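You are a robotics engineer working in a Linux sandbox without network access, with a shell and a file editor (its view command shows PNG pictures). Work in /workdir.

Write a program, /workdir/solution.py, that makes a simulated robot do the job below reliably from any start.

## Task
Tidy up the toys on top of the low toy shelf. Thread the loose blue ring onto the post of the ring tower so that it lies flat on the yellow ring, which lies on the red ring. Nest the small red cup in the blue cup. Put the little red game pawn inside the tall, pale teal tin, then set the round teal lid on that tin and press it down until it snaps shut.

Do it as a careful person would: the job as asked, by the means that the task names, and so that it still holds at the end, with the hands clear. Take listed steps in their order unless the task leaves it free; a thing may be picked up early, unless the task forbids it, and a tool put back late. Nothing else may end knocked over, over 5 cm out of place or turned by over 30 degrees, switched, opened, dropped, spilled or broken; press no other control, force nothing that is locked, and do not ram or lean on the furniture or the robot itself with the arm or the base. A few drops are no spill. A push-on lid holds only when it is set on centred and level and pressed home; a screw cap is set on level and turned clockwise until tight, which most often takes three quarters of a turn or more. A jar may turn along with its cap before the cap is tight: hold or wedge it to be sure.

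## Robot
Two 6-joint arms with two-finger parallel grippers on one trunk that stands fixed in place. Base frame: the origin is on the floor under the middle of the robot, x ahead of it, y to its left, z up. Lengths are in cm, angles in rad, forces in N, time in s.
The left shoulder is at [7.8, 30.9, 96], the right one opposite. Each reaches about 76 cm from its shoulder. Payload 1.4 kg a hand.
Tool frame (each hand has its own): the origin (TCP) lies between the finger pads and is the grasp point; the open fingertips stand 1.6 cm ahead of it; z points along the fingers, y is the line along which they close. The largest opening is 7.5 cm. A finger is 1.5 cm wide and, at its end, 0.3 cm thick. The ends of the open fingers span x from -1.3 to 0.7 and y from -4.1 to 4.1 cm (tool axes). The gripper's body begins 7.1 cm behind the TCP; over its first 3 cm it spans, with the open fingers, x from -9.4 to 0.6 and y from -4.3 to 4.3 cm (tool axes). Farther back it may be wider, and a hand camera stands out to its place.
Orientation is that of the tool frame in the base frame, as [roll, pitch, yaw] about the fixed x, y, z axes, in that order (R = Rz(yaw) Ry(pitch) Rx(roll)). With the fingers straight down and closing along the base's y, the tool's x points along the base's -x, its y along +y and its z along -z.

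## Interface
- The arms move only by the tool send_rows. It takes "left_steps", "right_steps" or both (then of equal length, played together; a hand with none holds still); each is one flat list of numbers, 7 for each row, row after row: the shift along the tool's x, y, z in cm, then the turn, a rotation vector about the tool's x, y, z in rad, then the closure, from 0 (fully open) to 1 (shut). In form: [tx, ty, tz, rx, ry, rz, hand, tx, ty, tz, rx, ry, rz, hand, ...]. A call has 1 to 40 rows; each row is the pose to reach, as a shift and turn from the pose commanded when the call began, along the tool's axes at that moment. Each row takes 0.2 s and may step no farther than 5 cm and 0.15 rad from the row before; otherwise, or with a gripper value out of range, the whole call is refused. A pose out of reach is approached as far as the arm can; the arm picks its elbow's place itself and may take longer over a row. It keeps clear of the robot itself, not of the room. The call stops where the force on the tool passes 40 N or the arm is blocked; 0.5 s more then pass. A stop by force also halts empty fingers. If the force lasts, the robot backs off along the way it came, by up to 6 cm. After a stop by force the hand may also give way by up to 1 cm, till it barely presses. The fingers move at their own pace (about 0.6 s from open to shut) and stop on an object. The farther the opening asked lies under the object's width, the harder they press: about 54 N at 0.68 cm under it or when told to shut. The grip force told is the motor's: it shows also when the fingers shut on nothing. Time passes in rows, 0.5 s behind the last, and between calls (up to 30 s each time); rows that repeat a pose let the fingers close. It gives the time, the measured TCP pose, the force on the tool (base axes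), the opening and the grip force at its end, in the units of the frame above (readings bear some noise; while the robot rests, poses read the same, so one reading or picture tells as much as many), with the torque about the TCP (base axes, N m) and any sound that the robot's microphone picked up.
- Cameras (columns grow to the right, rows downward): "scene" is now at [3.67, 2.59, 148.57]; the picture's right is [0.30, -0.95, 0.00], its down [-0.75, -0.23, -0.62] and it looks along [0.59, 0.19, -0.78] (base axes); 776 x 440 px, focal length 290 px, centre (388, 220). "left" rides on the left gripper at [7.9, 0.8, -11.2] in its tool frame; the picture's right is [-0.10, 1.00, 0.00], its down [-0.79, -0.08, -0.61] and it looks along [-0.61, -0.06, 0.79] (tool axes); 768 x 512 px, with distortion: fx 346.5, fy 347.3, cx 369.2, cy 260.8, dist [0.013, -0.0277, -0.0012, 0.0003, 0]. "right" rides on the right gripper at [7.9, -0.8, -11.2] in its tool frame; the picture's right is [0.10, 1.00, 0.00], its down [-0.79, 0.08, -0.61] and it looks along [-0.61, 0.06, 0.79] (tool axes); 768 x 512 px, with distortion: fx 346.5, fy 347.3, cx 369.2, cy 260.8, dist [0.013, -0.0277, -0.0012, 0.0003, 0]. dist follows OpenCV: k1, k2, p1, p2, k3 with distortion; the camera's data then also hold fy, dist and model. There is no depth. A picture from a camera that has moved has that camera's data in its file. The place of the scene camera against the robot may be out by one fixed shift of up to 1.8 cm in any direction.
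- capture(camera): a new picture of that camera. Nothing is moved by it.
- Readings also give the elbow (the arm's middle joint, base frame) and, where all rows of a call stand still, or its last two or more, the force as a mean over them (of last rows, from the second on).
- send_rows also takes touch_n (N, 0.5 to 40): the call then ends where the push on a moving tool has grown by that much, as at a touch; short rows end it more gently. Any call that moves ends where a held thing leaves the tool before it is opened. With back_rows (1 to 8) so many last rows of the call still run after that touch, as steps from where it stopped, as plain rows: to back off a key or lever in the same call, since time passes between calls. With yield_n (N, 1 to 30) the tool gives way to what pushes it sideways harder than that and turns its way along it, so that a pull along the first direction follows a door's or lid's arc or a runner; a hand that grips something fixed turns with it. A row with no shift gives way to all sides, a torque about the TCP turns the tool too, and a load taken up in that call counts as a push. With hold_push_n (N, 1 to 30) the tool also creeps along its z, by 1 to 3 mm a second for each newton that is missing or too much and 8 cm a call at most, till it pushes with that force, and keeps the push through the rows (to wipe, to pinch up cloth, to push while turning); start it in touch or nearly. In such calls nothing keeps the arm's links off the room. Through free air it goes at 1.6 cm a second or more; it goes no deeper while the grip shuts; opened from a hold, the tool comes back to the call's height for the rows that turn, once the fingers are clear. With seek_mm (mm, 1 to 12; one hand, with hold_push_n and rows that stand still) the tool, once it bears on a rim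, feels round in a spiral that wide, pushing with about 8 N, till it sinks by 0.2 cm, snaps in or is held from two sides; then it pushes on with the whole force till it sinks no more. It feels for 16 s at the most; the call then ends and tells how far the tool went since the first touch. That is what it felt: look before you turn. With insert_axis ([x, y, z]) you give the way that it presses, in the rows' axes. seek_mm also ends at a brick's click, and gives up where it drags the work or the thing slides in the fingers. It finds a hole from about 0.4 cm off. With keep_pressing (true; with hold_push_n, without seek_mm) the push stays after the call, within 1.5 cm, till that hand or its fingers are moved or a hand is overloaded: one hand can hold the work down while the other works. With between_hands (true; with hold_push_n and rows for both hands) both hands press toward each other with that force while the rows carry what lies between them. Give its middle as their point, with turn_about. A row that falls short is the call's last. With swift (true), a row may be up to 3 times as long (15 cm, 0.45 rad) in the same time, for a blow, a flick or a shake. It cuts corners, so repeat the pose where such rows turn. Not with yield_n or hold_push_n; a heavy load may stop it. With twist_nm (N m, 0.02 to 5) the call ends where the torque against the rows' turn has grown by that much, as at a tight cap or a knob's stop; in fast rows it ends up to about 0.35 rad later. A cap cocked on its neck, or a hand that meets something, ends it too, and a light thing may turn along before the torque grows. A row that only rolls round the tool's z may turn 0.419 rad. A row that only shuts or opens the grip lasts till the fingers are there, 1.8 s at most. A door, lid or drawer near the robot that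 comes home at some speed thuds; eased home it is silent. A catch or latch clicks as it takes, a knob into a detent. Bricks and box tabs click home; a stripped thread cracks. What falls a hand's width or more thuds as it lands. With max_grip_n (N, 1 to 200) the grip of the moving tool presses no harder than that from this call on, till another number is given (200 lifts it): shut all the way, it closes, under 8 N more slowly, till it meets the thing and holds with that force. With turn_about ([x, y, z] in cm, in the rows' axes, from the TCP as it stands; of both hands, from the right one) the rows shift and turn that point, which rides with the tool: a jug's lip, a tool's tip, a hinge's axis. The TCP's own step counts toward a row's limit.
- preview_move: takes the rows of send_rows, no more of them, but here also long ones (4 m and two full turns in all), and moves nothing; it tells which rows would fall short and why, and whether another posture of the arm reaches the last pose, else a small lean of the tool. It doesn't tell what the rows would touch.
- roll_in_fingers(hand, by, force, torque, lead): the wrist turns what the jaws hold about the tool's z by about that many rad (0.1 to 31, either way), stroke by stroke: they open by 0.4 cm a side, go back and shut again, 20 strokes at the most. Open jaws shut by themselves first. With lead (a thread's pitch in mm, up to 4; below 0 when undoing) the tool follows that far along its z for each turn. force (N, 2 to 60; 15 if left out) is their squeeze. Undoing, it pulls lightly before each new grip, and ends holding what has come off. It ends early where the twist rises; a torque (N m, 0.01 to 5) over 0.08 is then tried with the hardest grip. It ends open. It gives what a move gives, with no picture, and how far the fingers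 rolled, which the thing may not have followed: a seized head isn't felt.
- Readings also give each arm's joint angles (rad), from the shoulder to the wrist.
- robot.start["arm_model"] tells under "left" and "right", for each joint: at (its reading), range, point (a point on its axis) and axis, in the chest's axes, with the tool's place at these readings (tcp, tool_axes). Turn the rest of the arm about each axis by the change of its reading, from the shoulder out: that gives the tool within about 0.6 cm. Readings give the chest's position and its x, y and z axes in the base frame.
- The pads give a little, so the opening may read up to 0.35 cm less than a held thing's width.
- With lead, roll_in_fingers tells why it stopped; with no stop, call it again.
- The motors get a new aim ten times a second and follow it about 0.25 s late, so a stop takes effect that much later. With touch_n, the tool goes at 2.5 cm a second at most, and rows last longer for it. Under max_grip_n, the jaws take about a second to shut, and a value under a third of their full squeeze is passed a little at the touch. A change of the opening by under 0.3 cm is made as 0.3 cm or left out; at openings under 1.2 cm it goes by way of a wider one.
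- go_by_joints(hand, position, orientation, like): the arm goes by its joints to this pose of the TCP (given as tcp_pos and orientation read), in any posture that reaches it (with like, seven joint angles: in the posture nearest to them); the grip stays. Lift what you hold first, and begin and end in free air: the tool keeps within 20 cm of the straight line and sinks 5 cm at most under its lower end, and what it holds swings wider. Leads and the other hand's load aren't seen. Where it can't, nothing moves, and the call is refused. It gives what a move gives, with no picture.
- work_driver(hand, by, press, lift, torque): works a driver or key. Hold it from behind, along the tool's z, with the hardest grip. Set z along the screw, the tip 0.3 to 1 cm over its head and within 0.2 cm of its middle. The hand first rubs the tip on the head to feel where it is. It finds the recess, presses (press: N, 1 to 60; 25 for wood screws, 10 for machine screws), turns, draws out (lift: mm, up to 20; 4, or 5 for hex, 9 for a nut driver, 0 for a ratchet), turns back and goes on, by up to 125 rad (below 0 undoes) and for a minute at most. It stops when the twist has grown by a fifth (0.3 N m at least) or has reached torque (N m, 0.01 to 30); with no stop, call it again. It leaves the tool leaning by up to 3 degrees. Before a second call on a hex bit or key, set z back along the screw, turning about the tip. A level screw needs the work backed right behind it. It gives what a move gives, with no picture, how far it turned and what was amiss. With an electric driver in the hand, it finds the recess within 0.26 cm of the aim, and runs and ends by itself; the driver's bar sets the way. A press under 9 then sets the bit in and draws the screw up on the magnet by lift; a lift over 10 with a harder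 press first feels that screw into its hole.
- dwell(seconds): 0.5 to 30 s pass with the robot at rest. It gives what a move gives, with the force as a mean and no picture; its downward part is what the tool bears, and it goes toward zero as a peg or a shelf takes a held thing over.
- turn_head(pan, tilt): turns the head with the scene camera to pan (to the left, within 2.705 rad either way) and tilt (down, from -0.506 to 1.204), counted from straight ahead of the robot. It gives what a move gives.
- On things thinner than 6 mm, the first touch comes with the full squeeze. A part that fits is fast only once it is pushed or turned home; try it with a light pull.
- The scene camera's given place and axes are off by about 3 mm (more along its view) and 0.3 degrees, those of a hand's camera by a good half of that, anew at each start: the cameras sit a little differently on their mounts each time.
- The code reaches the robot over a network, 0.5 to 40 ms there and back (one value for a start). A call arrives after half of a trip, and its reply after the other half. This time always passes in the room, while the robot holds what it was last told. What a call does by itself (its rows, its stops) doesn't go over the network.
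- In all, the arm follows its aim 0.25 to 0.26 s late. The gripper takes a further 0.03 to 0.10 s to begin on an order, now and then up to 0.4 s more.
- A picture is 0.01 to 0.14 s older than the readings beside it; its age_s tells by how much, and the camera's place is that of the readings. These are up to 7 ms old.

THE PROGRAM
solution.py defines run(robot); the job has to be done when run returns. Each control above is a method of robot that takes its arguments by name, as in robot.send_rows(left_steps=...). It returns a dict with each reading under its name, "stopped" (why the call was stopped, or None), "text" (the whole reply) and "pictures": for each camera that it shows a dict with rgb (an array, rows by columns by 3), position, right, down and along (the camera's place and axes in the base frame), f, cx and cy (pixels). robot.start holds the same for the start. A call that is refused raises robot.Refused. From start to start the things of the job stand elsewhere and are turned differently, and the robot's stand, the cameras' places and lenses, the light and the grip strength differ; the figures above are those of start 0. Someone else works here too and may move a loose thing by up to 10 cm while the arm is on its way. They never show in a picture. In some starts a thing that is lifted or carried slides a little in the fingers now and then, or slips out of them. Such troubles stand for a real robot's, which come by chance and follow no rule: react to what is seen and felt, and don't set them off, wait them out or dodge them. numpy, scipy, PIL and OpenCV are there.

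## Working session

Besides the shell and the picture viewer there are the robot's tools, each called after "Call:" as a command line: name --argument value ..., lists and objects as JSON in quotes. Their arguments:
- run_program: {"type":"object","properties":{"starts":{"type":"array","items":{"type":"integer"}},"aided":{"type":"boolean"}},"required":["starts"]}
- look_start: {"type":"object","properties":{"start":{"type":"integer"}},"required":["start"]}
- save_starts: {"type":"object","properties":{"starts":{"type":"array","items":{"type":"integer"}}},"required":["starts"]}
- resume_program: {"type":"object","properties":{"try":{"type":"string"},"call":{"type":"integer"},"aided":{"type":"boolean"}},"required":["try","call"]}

Start 0 reads:
t: 0.0
left_tcp_pos: [28.31, 43.41, 101.73]
left_orientation: [3.131, 0.0, -3.14]
left_ft_force: [0.8, -0.2, 0.4]
left_wrist_torque: [0.04, 0.0, 0.02]
left_gripper_width: 7.5
left_grasp_force: 0.1
left_joint angles: [-0.461, 0.105, 0.0, 1.566, 1.464, 1.58, -0.459]
left_elbow: [10.32, 32.1, 122.31]
right_tcp_pos: [29.86, -14.65, 101.89]
right_orientation: [-3.129, -0.007, -3.136]
right_ft_force: [-0.9, 0.7, 1.2]
right_wrist_torque: [-0.02, -0.03, -0.02]
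right_gripper_width: 7.5
right_grasp_force: 0.0
right_joint angles: [0.503, 0.213, 0.0, 1.435, 1.506, 1.578, 0.496]
right_elbow: [12.6, -26.29, 121.81]
chest position: [-0.0, 0.0, 95.99]
chest axes: [[1.0, -0.0004, 0.0], [0.0004, 1.0, 0.0], [0.0, 0.0, 1.0]]
head pan, tilt: [0.304, 0.902]
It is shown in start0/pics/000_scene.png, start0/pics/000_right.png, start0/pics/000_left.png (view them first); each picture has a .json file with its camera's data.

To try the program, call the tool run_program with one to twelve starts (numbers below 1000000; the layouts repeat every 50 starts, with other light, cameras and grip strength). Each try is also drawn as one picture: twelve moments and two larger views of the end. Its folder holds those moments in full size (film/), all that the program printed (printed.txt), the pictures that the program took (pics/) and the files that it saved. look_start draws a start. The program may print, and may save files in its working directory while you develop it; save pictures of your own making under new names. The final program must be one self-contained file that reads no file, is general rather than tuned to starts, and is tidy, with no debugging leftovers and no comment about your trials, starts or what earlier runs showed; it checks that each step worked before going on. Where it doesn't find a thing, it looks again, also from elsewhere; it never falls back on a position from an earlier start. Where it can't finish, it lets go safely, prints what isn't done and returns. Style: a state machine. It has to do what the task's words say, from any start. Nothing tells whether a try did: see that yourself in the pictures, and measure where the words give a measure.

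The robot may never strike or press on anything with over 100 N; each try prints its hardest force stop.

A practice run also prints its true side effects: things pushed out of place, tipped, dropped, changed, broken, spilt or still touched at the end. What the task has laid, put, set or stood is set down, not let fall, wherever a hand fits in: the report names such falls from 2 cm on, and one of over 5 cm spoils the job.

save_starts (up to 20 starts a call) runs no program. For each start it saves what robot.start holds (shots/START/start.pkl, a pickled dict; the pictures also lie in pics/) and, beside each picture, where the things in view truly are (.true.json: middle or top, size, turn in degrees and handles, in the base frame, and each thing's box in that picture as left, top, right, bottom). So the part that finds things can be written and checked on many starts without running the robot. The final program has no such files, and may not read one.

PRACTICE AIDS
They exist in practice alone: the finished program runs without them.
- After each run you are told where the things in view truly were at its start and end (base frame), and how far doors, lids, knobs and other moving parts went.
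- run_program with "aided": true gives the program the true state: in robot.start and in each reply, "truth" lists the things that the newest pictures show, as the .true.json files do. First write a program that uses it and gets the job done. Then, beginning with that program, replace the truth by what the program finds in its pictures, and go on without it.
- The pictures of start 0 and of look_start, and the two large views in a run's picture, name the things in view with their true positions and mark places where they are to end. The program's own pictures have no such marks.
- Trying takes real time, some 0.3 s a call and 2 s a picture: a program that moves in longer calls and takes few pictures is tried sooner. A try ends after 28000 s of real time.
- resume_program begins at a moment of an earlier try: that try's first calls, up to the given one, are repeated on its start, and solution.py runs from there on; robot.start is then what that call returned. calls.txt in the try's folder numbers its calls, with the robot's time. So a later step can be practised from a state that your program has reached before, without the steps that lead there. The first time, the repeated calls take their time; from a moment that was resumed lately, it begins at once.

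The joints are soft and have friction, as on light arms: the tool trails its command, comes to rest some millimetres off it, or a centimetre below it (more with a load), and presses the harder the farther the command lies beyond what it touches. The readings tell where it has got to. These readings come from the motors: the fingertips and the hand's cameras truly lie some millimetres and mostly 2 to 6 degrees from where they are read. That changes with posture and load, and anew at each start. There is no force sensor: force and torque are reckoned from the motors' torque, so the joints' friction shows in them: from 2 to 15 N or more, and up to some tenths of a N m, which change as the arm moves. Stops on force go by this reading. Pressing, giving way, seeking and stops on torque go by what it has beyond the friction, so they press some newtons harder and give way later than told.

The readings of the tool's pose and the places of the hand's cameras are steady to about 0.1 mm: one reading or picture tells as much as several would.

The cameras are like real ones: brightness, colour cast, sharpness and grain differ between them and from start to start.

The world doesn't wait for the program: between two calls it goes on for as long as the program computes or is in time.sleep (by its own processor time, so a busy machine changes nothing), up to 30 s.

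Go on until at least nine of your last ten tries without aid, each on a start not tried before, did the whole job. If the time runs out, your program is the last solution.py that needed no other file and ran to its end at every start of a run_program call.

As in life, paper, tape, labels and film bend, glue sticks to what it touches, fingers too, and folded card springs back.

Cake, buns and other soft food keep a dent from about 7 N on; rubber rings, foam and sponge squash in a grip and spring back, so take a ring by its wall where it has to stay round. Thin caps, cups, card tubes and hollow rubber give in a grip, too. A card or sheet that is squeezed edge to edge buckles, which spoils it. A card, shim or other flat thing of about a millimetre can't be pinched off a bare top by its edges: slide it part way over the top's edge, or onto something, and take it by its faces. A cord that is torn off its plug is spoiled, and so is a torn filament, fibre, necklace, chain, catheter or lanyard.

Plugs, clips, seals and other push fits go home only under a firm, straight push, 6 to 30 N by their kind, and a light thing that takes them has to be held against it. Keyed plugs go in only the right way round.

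```bash
cd /workdir && ls -laR . | head -50 && cat start0/pics/*.json; nproc; free -g; python3 -c "import cv2, scipy, numpy; print(cv2.__version__, scipy.__version__, numpy.__version__)"; python3 --version
```

```text
.:
total 16
drwxr-xr-x  4 agent agent 4096 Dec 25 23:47 .
drwxr-xr-x 22 root  root  4096 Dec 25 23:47 ..
drwxr-xr-x  2 agent agent 4096 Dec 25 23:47 pics
drwxr-xr-x  3 agent agent 4096 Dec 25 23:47 start0

./pics:
total 8
drwxr-xr-x 2 agent agent 4096 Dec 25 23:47 .
drwxr-xr-x 4 agent agent 4096 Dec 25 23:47 ..

./start0:
total 12
drwxr-xr-x 3 agent agent 4096 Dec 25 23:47 .
drwxr-xr-x 4 agent agent 4096 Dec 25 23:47 ..
drwxr-xr-x 2 agent agent 4096 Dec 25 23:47 pics

./start0/pics:
total 1448
drwxr-xr-x 2 agent agent   4096 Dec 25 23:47 .
drwxr-xr-x 3 agent agent   4096 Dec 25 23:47 ..
-rw-r--r-- 1 agent agent    272 Jan  1  1970 000_left.json
-rw-r--r-- 1 agent agent 511243 Jan  1  1970 000_left.png
-rw-r--r-- 1 agent agent    274 Jan  1  1970 000_right.json
-rw-r--r-- 1 agent agent 459029 Jan  1  1970 000_right.png
-rw-r--r-- 1 agent agent    193 Jan  1  1970 000_scene.json
-rw-r--r-- 1 agent agent 486370 Jan  1  1970 000_scene.png
{"position": [20.43, 44.07, 112.94], "right": [0.0959, 0.9954, 0.01], "down": [0.7868, -0.0819, 0.6118], "along": [0.6097, -0.0507, -0.791], "f": 346.5, "cx": 369.2, "cy": 260.8, "fy": 347.3, "dist": [0.013, -0.0277, -0.0012, 0.0003, 0], "model": "radial", "age_s": 0.046}{"position": [22.08, -15.32, 113.16], "right": [-0.1022, 0.9947, -0.0111], "down": [0.7909, 0.0881, 0.6055], "along": [0.6033, 0.053, -0.7958], "f": 346.5, "cx": 369.2, "cy": 260.8, "fy": 347.3, "dist": [0.013, -0.0277, -0.0012, 0.0003, 0], "model": "radial", "age_s": 0.05}{"position": [3.67, 2.59, 148.57], "right": [0.299, -0.9542, 0.0], "down": [-0.7485, -0.2346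, -0.6203], "along": [0.5919, 0.1855, -0.7844], "f": 290.2, "cx": 388.0, "cy": 220.0, "age_s": 0.047}2
               total        used        free      shared  buff/cache   available
Mem:               3           0           3           0           0           3
Swap:              0           0           0
4.12.0 1.16.1 2.3.5
Python 3.13.15
```

View /workdir/start0/pics/000_scene.png

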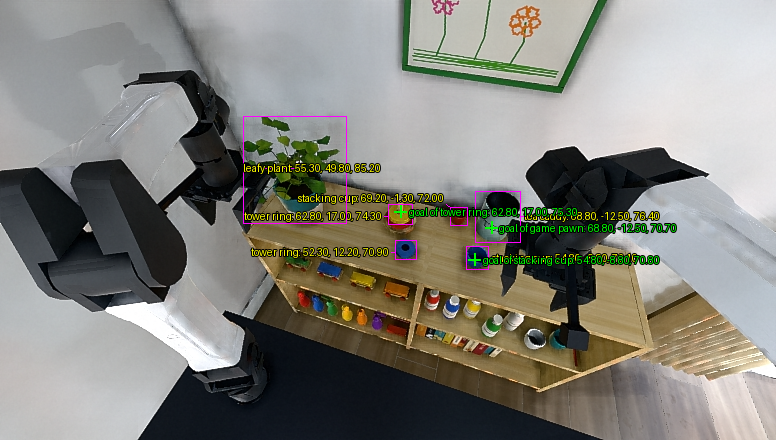

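View /workdir/start0/pics/000_right.png

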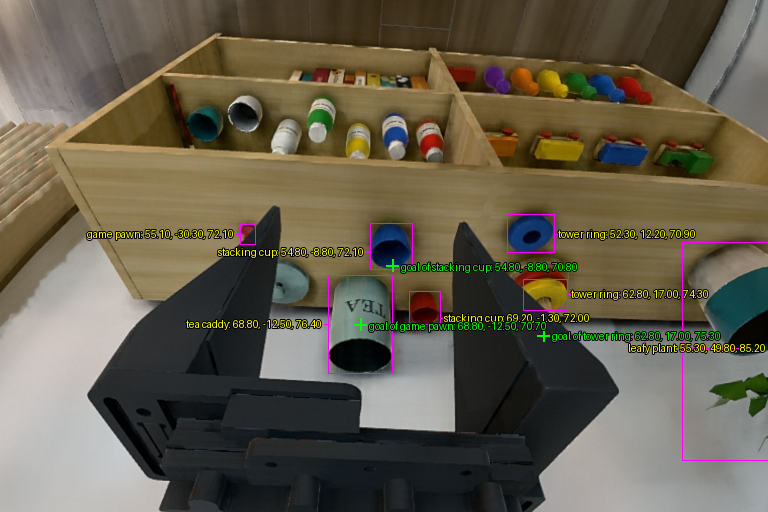

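View /workdir/start0/pics/000_left.png

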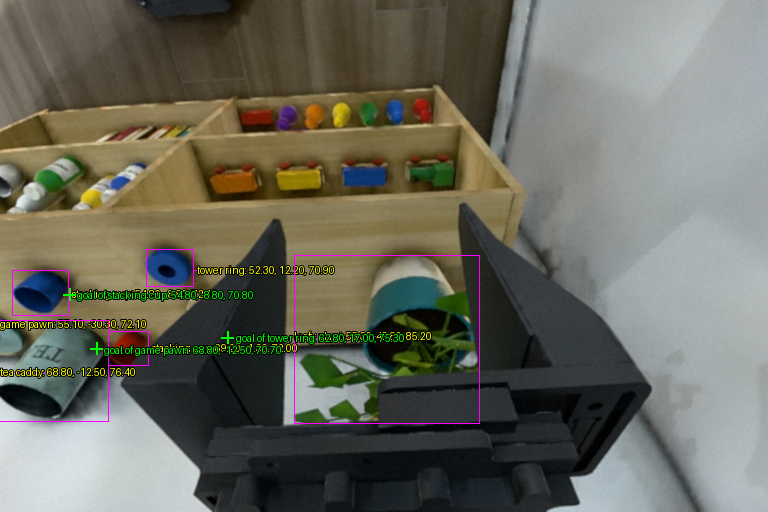

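Call:
save_starts --starts '[0,1,2,3,4,5,6,7,8,9,10,11,12,13,14,15,16,17,18,19]'

```text
shots/0: start.pkl, pics/000_scene.true.json, pics/000_right.true.json, pics/000_left.true.json
shots/1: start.pkl, pics/000_scene.true.json, pics/000_right.true.json, pics/000_left.true.json
shots/2: start.pkl, pics/000_scene.true.json, pics/000_right.true.json, pics/000_left.true.json
shots/3: start.pkl, pics/000_scene.true.json, pics/000_right.true.json, pics/000_left.true.json
shots/4: start.pkl, pics/000_scene.true.json, pics/000_right.true.json, pics/000_left.true.json
shots/5: start.pkl, pics/000_scene.true.json, pics/000_right.true.json, pics/000_left.true.json
shots/6: start.pkl, pics/000_scene.true.json, pics/000_right.true.json, pics/000_left.true.json
shots/7: start.pkl, pics/000_scene.true.json, pics/000_right.true.json, pics/000_left.true.json
shots/8: start.pkl, pics/000_scene.true.json, pics/000_right.true.json, pics/000_left.true.json
shots/9: start.pkl, pics/000_scene.true.json, pics/000_right.true.json, pics/000_left.true.json
shots/10: start.pkl, pics/000_scene.true.json, pics/000_right.true.json, pics/000_left.true.json
shots/11: start.pkl, pics/000_scene.true.json, pics/000_right.true.json, pics/000_left.true.json
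shots/12: start.pkl, pics/000_scene.true.json, pics/000_right.true.json, pics/000_left.true.json
shots/13: start.pkl, pics/000_scene.true.json, pics/000_right.true.json, pics/000_left.true.json
shots/14: start.pkl, pics/000_scene.true.json, pics/000_right.true.json, pics/000_left.true.json
shots/15: start.pkl, pics/000_scene.true.json, pics/000_right.true.json, pics/000_left.true.json
shots/16: start.pkl, pics/000_scene.true.json, pics/000_right.true.json, pics/000_left.true.json
shots/17: start.pkl, pics/000_scene.true.json, pics/000_right.true.json, pics/000_left.true.json
shots/18: start.pkl, pics/000_scene.true.json, pics/000_right.true.json, pics/000_left.true.json
shots/19: start.pkl, pics/000_scene.true.json, pics/000_right.true.json, pics/000_left.true.json
```

Call:
look_start --start 1

```text
t: 0.0
left_tcp_pos: [27.74, 44.24, 101.74]
left_orientation: [3.131, 0.0, -3.141]
left_ft_force: [1.0, -0.9, 0.4]
left_wrist_torque: [0.0, 0.01, 0.02]
left_gripper_width: 7.51
left_grasp_force: 0.1
left_joint angles: [-0.494, 0.101, 0.0, 1.571, 1.464, 1.58, -0.492]
left_elbow: [10.09, 32.19, 122.29]
right_tcp_pos: [29.24, -15.98, 101.98]
right_orientation: [3.133, 0.002, -3.14]
right_ft_force: [0.2, -1.1, 0.2]
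right_wrist_torque: [0.05, 0.0, 0.03]
right_gripper_width: 7.51
right_grasp_force: 0.1
right_joint angles: [0.466, 0.15, 0.0, 1.506, 1.48, 1.564, 0.464]
right_elbow: [11.28, -27.3, 122.1]
chest position: [-0.01, 0.01, 96.01]
chest axes: [[1.0, -0.0004, 0.0], [0.0004, 1.0, 0.0], [0.0, 0.0, 1.0]]
head pan, tilt: [-0.161, 0.967]
pictures: runs/002_start1/pics/000_scene.png, runs/002_start1/pics/000_right.png, runs/002_start1/pics/000_left.png
```

Call:
save_starts --starts '[20,21,22,23,24,25,26,27,28,29,30,31,32,33,34,35,36,37,38,39]'

```text
shots/20: start.pkl, pics/000_scene.true.json, pics/000_right.true.json, pics/000_left.true.json
shots/21: start.pkl, pics/000_scene.true.json, pics/000_right.true.json, pics/000_left.true.json
shots/22: start.pkl, pics/000_scene.true.json, pics/000_right.true.json, pics/000_left.true.json
shots/23: start.pkl, pics/000_scene.true.json, pics/000_right.true.json, pics/000_left.true.json
shots/24: start.pkl, pics/000_scene.true.json, pics/000_right.true.json, pics/000_left.true.json
shots/25: start.pkl, pics/000_scene.true.json, pics/000_right.true.json, pics/000_left.true.json
shots/26: start.pkl, pics/000_scene.true.json, pics/000_right.true.json, pics/000_left.true.json
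shots/27: start.pkl, pics/000_scene.true.json, pics/000_right.true.json, pics/000_left.true.json
shots/28: start.pkl, pics/000_scene.true.json, pics/000_right.true.json, pics/000_left.true.json
shots/29: start.pkl, pics/000_scene.true.json, pics/000_right.true.json, pics/000_left.true.json
shots/30: start.pkl, pics/000_scene.true.json, pics/000_right.true.json, pics/000_left.true.json
shots/31: start.pkl, pics/000_scene.true.json, pics/000_right.true.json, pics/000_left.true.json
shots/32: start.pkl, pics/000_scene.true.json, pics/000_right.true.json, pics/000_left.true.json
shots/33: start.pkl, pics/000_scene.true.json, pics/000_right.true.json, pics/000_left.true.json
shots/34: start.pkl, pics/000_scene.true.json, pics/000_right.true.json, pics/000_left.true.json
shots/35: start.pkl, pics/000_scene.true.json, pics/000_right.true.json, pics/000_left.true.json
shots/36: start.pkl, pics/000_scene.true.json, pics/000_right.true.json, pics/000_left.true.json
shots/37: start.pkl, pics/000_scene.true.json, pics/000_right.true.json, pics/000_left.true.json
shots/38: start.pkl, pics/000_scene.true.json, pics/000_right.true.json, pics/000_left.true.json
shots/39: start.pkl, pics/000_scene.true.json, pics/000_right.true.json, pics/000_left.true.json
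```

```bash
cd /workdir && ls shots/0 shots/0/pics; for c in scene right left; do python3 -m json.tool --compact shots/0/pics/000_$c.true.json; echo; done; python3 -c "
import pickle
d=pickle.load(open('shots/0/start.pkl','rb'))
for k,v in d.items():
    if k=='pictures':
        for c,p in v.items():
            print(c,{kk:(vv if kk!='rgb' else vv.shape) for kk,vv in p.items()})
    else: print(k,repr(v))
"
```

```text
shots/0:
pics
start.pkl

shots/0/pics:
000_left.json
000_left.png
000_left.true.json
000_right.json
000_right.png
000_right.true.json
000_scene.json
000_scene.png
000_scene.true.json
{"time_s":0.0,"things":[{"name":"tower ring","centre":[52.3,12.2,70.9],"size":[6.4,6.4,1.8],"yaw":-80.0,"tilt":0,"foot_top_z":[70.0,71.8],"box":[395,240,416,259]},{"name":"tower ring","centre":[62.8,17.0,74.3],"size":[7.8,7.8,1.8],"yaw":180.0,"tilt":0,"foot_top_z":[73.4,75.2],"box":[388,204,412,224]},{"name":"stacking cup","centre":[69.2,-1.3,72.0],"size":[5.2,5.2,4.0],"yaw":103.0,"tilt":0,"foot_top_z":[70.0,74.0],"box":[450,207,467,225]},{"name":"stacking cup","top":[54.8,-8.8,70.5],"size":[3.5,3.5],"yaw":-52.0},{"name":"game pawn","centre":[55.1,-30.3,72.1],"size":[2.6,2.6,4.3],"yaw":-174.0,"tilt":0,"foot_top_z":[70.0,74.3]},{"name":"tea caddy","centre":[68.8,-12.5,76.4],"size":[10.0,10.0,12.8],"yaw":83.0,"tilt":0,"foot_top_z":[70.0,82.8],"box":[475,191,520,242]},{"name":"leafy plant","centre":[55.3,49.8,85.2],"size":[27.3,33.5,30.5],"yaw":180.0,"tilt":0,"foot_top_z":[70.0,100.5],"box":[243,116,346,223]},{"name":"stacking cup","centre":[54.8,-8.8,72.1],"size":[6.0,6.0,4.2],"yaw":-52.0,"tilt":0,"foot_top_z":[70.0,74.2],"box":[466,246,488,269]}]}

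{"time_s":0.0,"things":[{"name":"tower ring","centre":[52.3,12.2,70.9],"size":[6.4,6.4,1.8],"yaw":-80.0,"tilt":0,"foot_top_z":[70.0,71.8],"box":[507,214,554,252]},{"name":"tower ring","centre":[62.8,17.0,74.3],"size":[7.8,7.8,1.8],"yaw":180.0,"tilt":0,"foot_top_z":[73.4,75.2],"box":[523,279,567,310]},{"name":"stacking cup","centre":[69.2,-1.3,72.0],"size":[5.2,5.2,4.0],"yaw":103.0,"tilt":0,"foot_top_z":[70.0,74.0],"box":[409,291,440,324]},{"name":"stacking cup","top":[54.8,-8.8,70.5],"size":[3.5,3.5],"yaw":-52.0},{"name":"game pawn","centre":[55.1,-30.3,72.1],"size":[2.6,2.6,4.3],"yaw":-174.0,"tilt":0,"foot_top_z":[70.0,74.3],"box":[240,224,255,244]},{"name":"tea caddy","centre":[68.8,-12.5,76.4],"size":[10.0,10.0,12.8],"yaw":83.0,"tilt":0,"foot_top_z":[70.0,82.8],"box":[328,275,392,373]},{"name":"leafy plant","centre":[55.3,49.8,85.2],"size":[27.3,33.5,30.5],"yaw":180.0,"tilt":0,"foot_top_z":[70.0,100.5],"box":[682,242,815,460]},{"name":"stacking cup","centre":[54.8,-8.8,72.1],"size":[6.0,6.0,4.2],"yaw":-52.0,"tilt":0,"foot_top_z":[70.0,74.2],"box":[370,223,412,269]}]}

{"time_s":0.0,"things":[{"name":"tower ring","centre":[52.3,12.2,70.9],"size":[6.4,6.4,1.8],"yaw":-80.0,"tilt":0,"foot_top_z":[70.0,71.8],"box":[146,249,193,286]},{"name":"tower ring","centre":[62.8,17.0,74.3],"size":[7.8,7.8,1.8],"yaw":180.0,"tilt":0,"foot_top_z":[73.4,75.2]},{"name":"stacking cup","centre":[69.2,-1.3,72.0],"size":[5.2,5.2,4.0],"yaw":103.0,"tilt":0,"foot_top_z":[70.0,74.0],"box":[108,331,148,365]},{"name":"stacking cup","top":[54.8,-8.8,70.5],"size":[3.5,3.5],"yaw":-52.0},{"name":"game pawn","centre":[55.1,-30.3,72.1],"size":[2.6,2.6,4.3],"yaw":-174.0,"tilt":0,"foot_top_z":[70.0,74.3],"box":[-74,281,-47,307]},{"name":"tea caddy","centre":[68.8,-12.5,76.4],"size":[10.0,10.0,12.8],"yaw":83.0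,"tilt":0,"foot_top_z":[70.0,82.8],"box":[-6,320,108,421]},{"name":"leafy plant","centre":[55.3,49.8,85.2],"size":[27.3,33.5,30.5],"yaw":180.0,"tilt":0,"foot_top_z":[70.0,100.5],"box":[294,255,479,423]},{"name":"stacking cup","centre":[54.8,-8.8,72.1],"size":[6.0,6.0,4.2],"yaw":-52.0,"tilt":0,"foot_top_z":[70.0,74.2],"box":[12,270,68,315]}]}

stopped None
text 't: 0.0\nleft_tcp_pos: [28.31, 43.41, 101.73]\nleft_orientation: [3.131, 0.0, -3.14]\nleft_ft_force: [0.8, -0.2, 0.4]\nleft_wrist_torque: [0.04, 0.0, 0.02]\nleft_gripper_width: 7.5\nleft_grasp_force: 0.1\nleft_joint angles: [-0.461, 0.105, 0.0, 1.566, 1.464, 1.58, -0.459]\nleft_elbow: [10.32, 32.1, 122.31]\nright_tcp_pos: [29.86, -14.65, 101.89]\nright_orientation: [-3.129, -0.007, -3.136]\nright_ft_force: [-0.9, 0.7, 1.2]\nright_wrist_torque: [-0.02, -0.03, -0.02]\nright_gripper_width: 7.5\nright_grasp_force: 0.0\nright_joint angles: [0.503, 0.213, 0.0, 1.435, 1.506, 1.578, 0.496]\nright_elbow: [12.6, -26.29, 121.81]\nchest position: [-0.0, 0.0, 95.99]\nchest axes: [[1.0, -0.0004, 0.0], [0.0004, 1.0, 0.0], [0.0, 0.0, 1.0]]\nhead pan, tilt: [0.304, 0.902]'
t 0.0
left_tcp_pos [28.31, 43.41, 101.73]
left_orientation [3.131, 0.0, -3.14]
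left_ft_force [0.8, -0.2, 0.4]
left_wrist_torque [0.04, 0.0, 0.02]
left_gripper_width 7.5
left_grasp_force 0.1
left_joint angles [-0.461, 0.105, 0.0, 1.566, 1.464, 1.58, -0.459]
left_elbow [10.32, 32.1, 122.31]
right_tcp_pos [29.86, -14.65, 101.89]
right_orientation [-3.129, -0.007, -3.136]
right_ft_force [-0.9, 0.7, 1.2]
right_wrist_torque [-0.02, -0.03, -0.02]
right_gripper_width 7.5
right_grasp_force 0.0
right_joint angles [0.503, 0.213, 0.0, 1.435, 1.506, 1.578, 0.496]
right_elbow [12.6, -26.29, 121.81]
chest position [-0.0, 0.0, 95.99]
chest axes [[1.0, -0.0004, 0.0], [0.0004, 1.0, 0.0], [0.0, 0.0, 1.0]]
head pan, tilt [0.304, 0.902]
scene {'position': array([  3.67,   2.59, 148.57]), 'right': array([ 0.299 , -0.9542,  0.    ]), 'down': array([-0.7485, -0.2346, -0.6203]), 'along': array([ 0.5919,  0.1855, -0.7844]), 'f': 290.2, 'cx': 388.0, 'cy': 220.0, 'age_s': 0.047, 'rgb': (440, 776, 3)}
right {'position': array([ 22.08, -15.32, 113.16]), 'right': array([-0.1022,  0.9947, -0.0111]), 'down': array([0.7909, 0.0881, 0.6055]), 'along': array([ 0.6033,  0.053 , -0.7958]), 'f': 346.5, 'cx': 369.2, 'cy': 260.8, 'fy': 347.3, 'dist': array([ 0.013 , -0.0277, -0.0012,  0.0003,  0.    ]), 'model': 'radial', 'age_s': 0.05, 'rgb': (512, 768, 3)}
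left {'position': array([ 20.43,  44.07, 112.94]), 'right': array([0.0959, 0.9954, 0.01  ]), 'down': array([ 0.7868, -0.0819,  0.6118]), 'along': array([ 0.6097, -0.0507, -0.791 ]), 'f': 346.5, 'cx': 369.2, 'cy': 260.8, 'fy': 347.3, 'dist': array([ 0.013 , -0.0277, -0.0012,  0.0003,  0.    ]), 'model': 'radial', 'age_s': 0.046, 'rgb': (512, 768, 3)}
arm_model {'left': {'at': [-0.46147, 0.10507, 0.0, 1.56643, 1.46503, 1.57935, -0.45902], 'range': [[-2.58309, 3.01942], [-1.53589, 2.05949], [0.0, 0.0], [0.03491, 3.05433], [-1.53589, 1.53589], [0.03491, 3.10669], [-2.05949, 2.05949]], 'point': [[6.0, 30.0, -4.09], [7.79, 30.89, 0.0], [7.79, 30.89, 0.0], [10.27, 32.12, 26.25], [32.64, 43.24, 29.76], [36.21, 45.02, 22.38], [32.67, 43.3, 18.83]], 'axis': [[0.0, 0.0, -1.0], [-0.4453, 0.8954, 0.0], [0.0, 0.0, 0.0], [-0.4453, 0.8954, 0.0], [-0.4453, 0.8954, 0.0], [0.8954, 0.4452, 0.0051], [-0.0007, -0.01, 1.0]], 'slides': [False, False, False, False, False, False, False], 'tcp': [28.28, 43.42, 5.73], 'tool_axes': [[-1.0, -0.0024, -0.0008], [-0.0024, 0.9999, 0.01], [0.0007, 0.01, -1.0]]}, 'right': {'at': [0.50178, 0.21345, 0.0, 1.43414, 1.5057, 1.57813, 0.49637], 'range': [[-2.58309, 3.01942], [-1.53589, 2.05949], [0.0, 0.0], [0.03491, 3.05433], [-1.53589, 1.53589], [0.03491, 3.10669], [-2.05949, 2.05949]], 'point': [[6.0, -30.0, -4.09], [7.75, -29.04, 0.0], [7.75, -29.04, 0.0], [12.66, -26.34, 25.8], [34.48, -14.37, 29.9], [37.86, -12.52, 22.45], [34.38, -14.46, 18.97]], 'axis': [[0.0, 0.0, 1.0], [-0.481, 0.8767, 0.0], [0.0, 0.0, 0.0], [-0.481, 0.8767, 0.0], [-0.481, 0.8767, 0.0], [-0.8766, -0.481, 0.0119], [-0.0069, -0.0121, -0.9999]], 'slides': [False, False, False, False, False, False, False], 'tcp': [29.89, -14.64, 5.9], 'tool_axes': [[-1.0, -0.0054, 0.007], [-0.0055, 0.9999,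 -0.0121], [-0.0069, -0.0121, -0.9999]]}}
```

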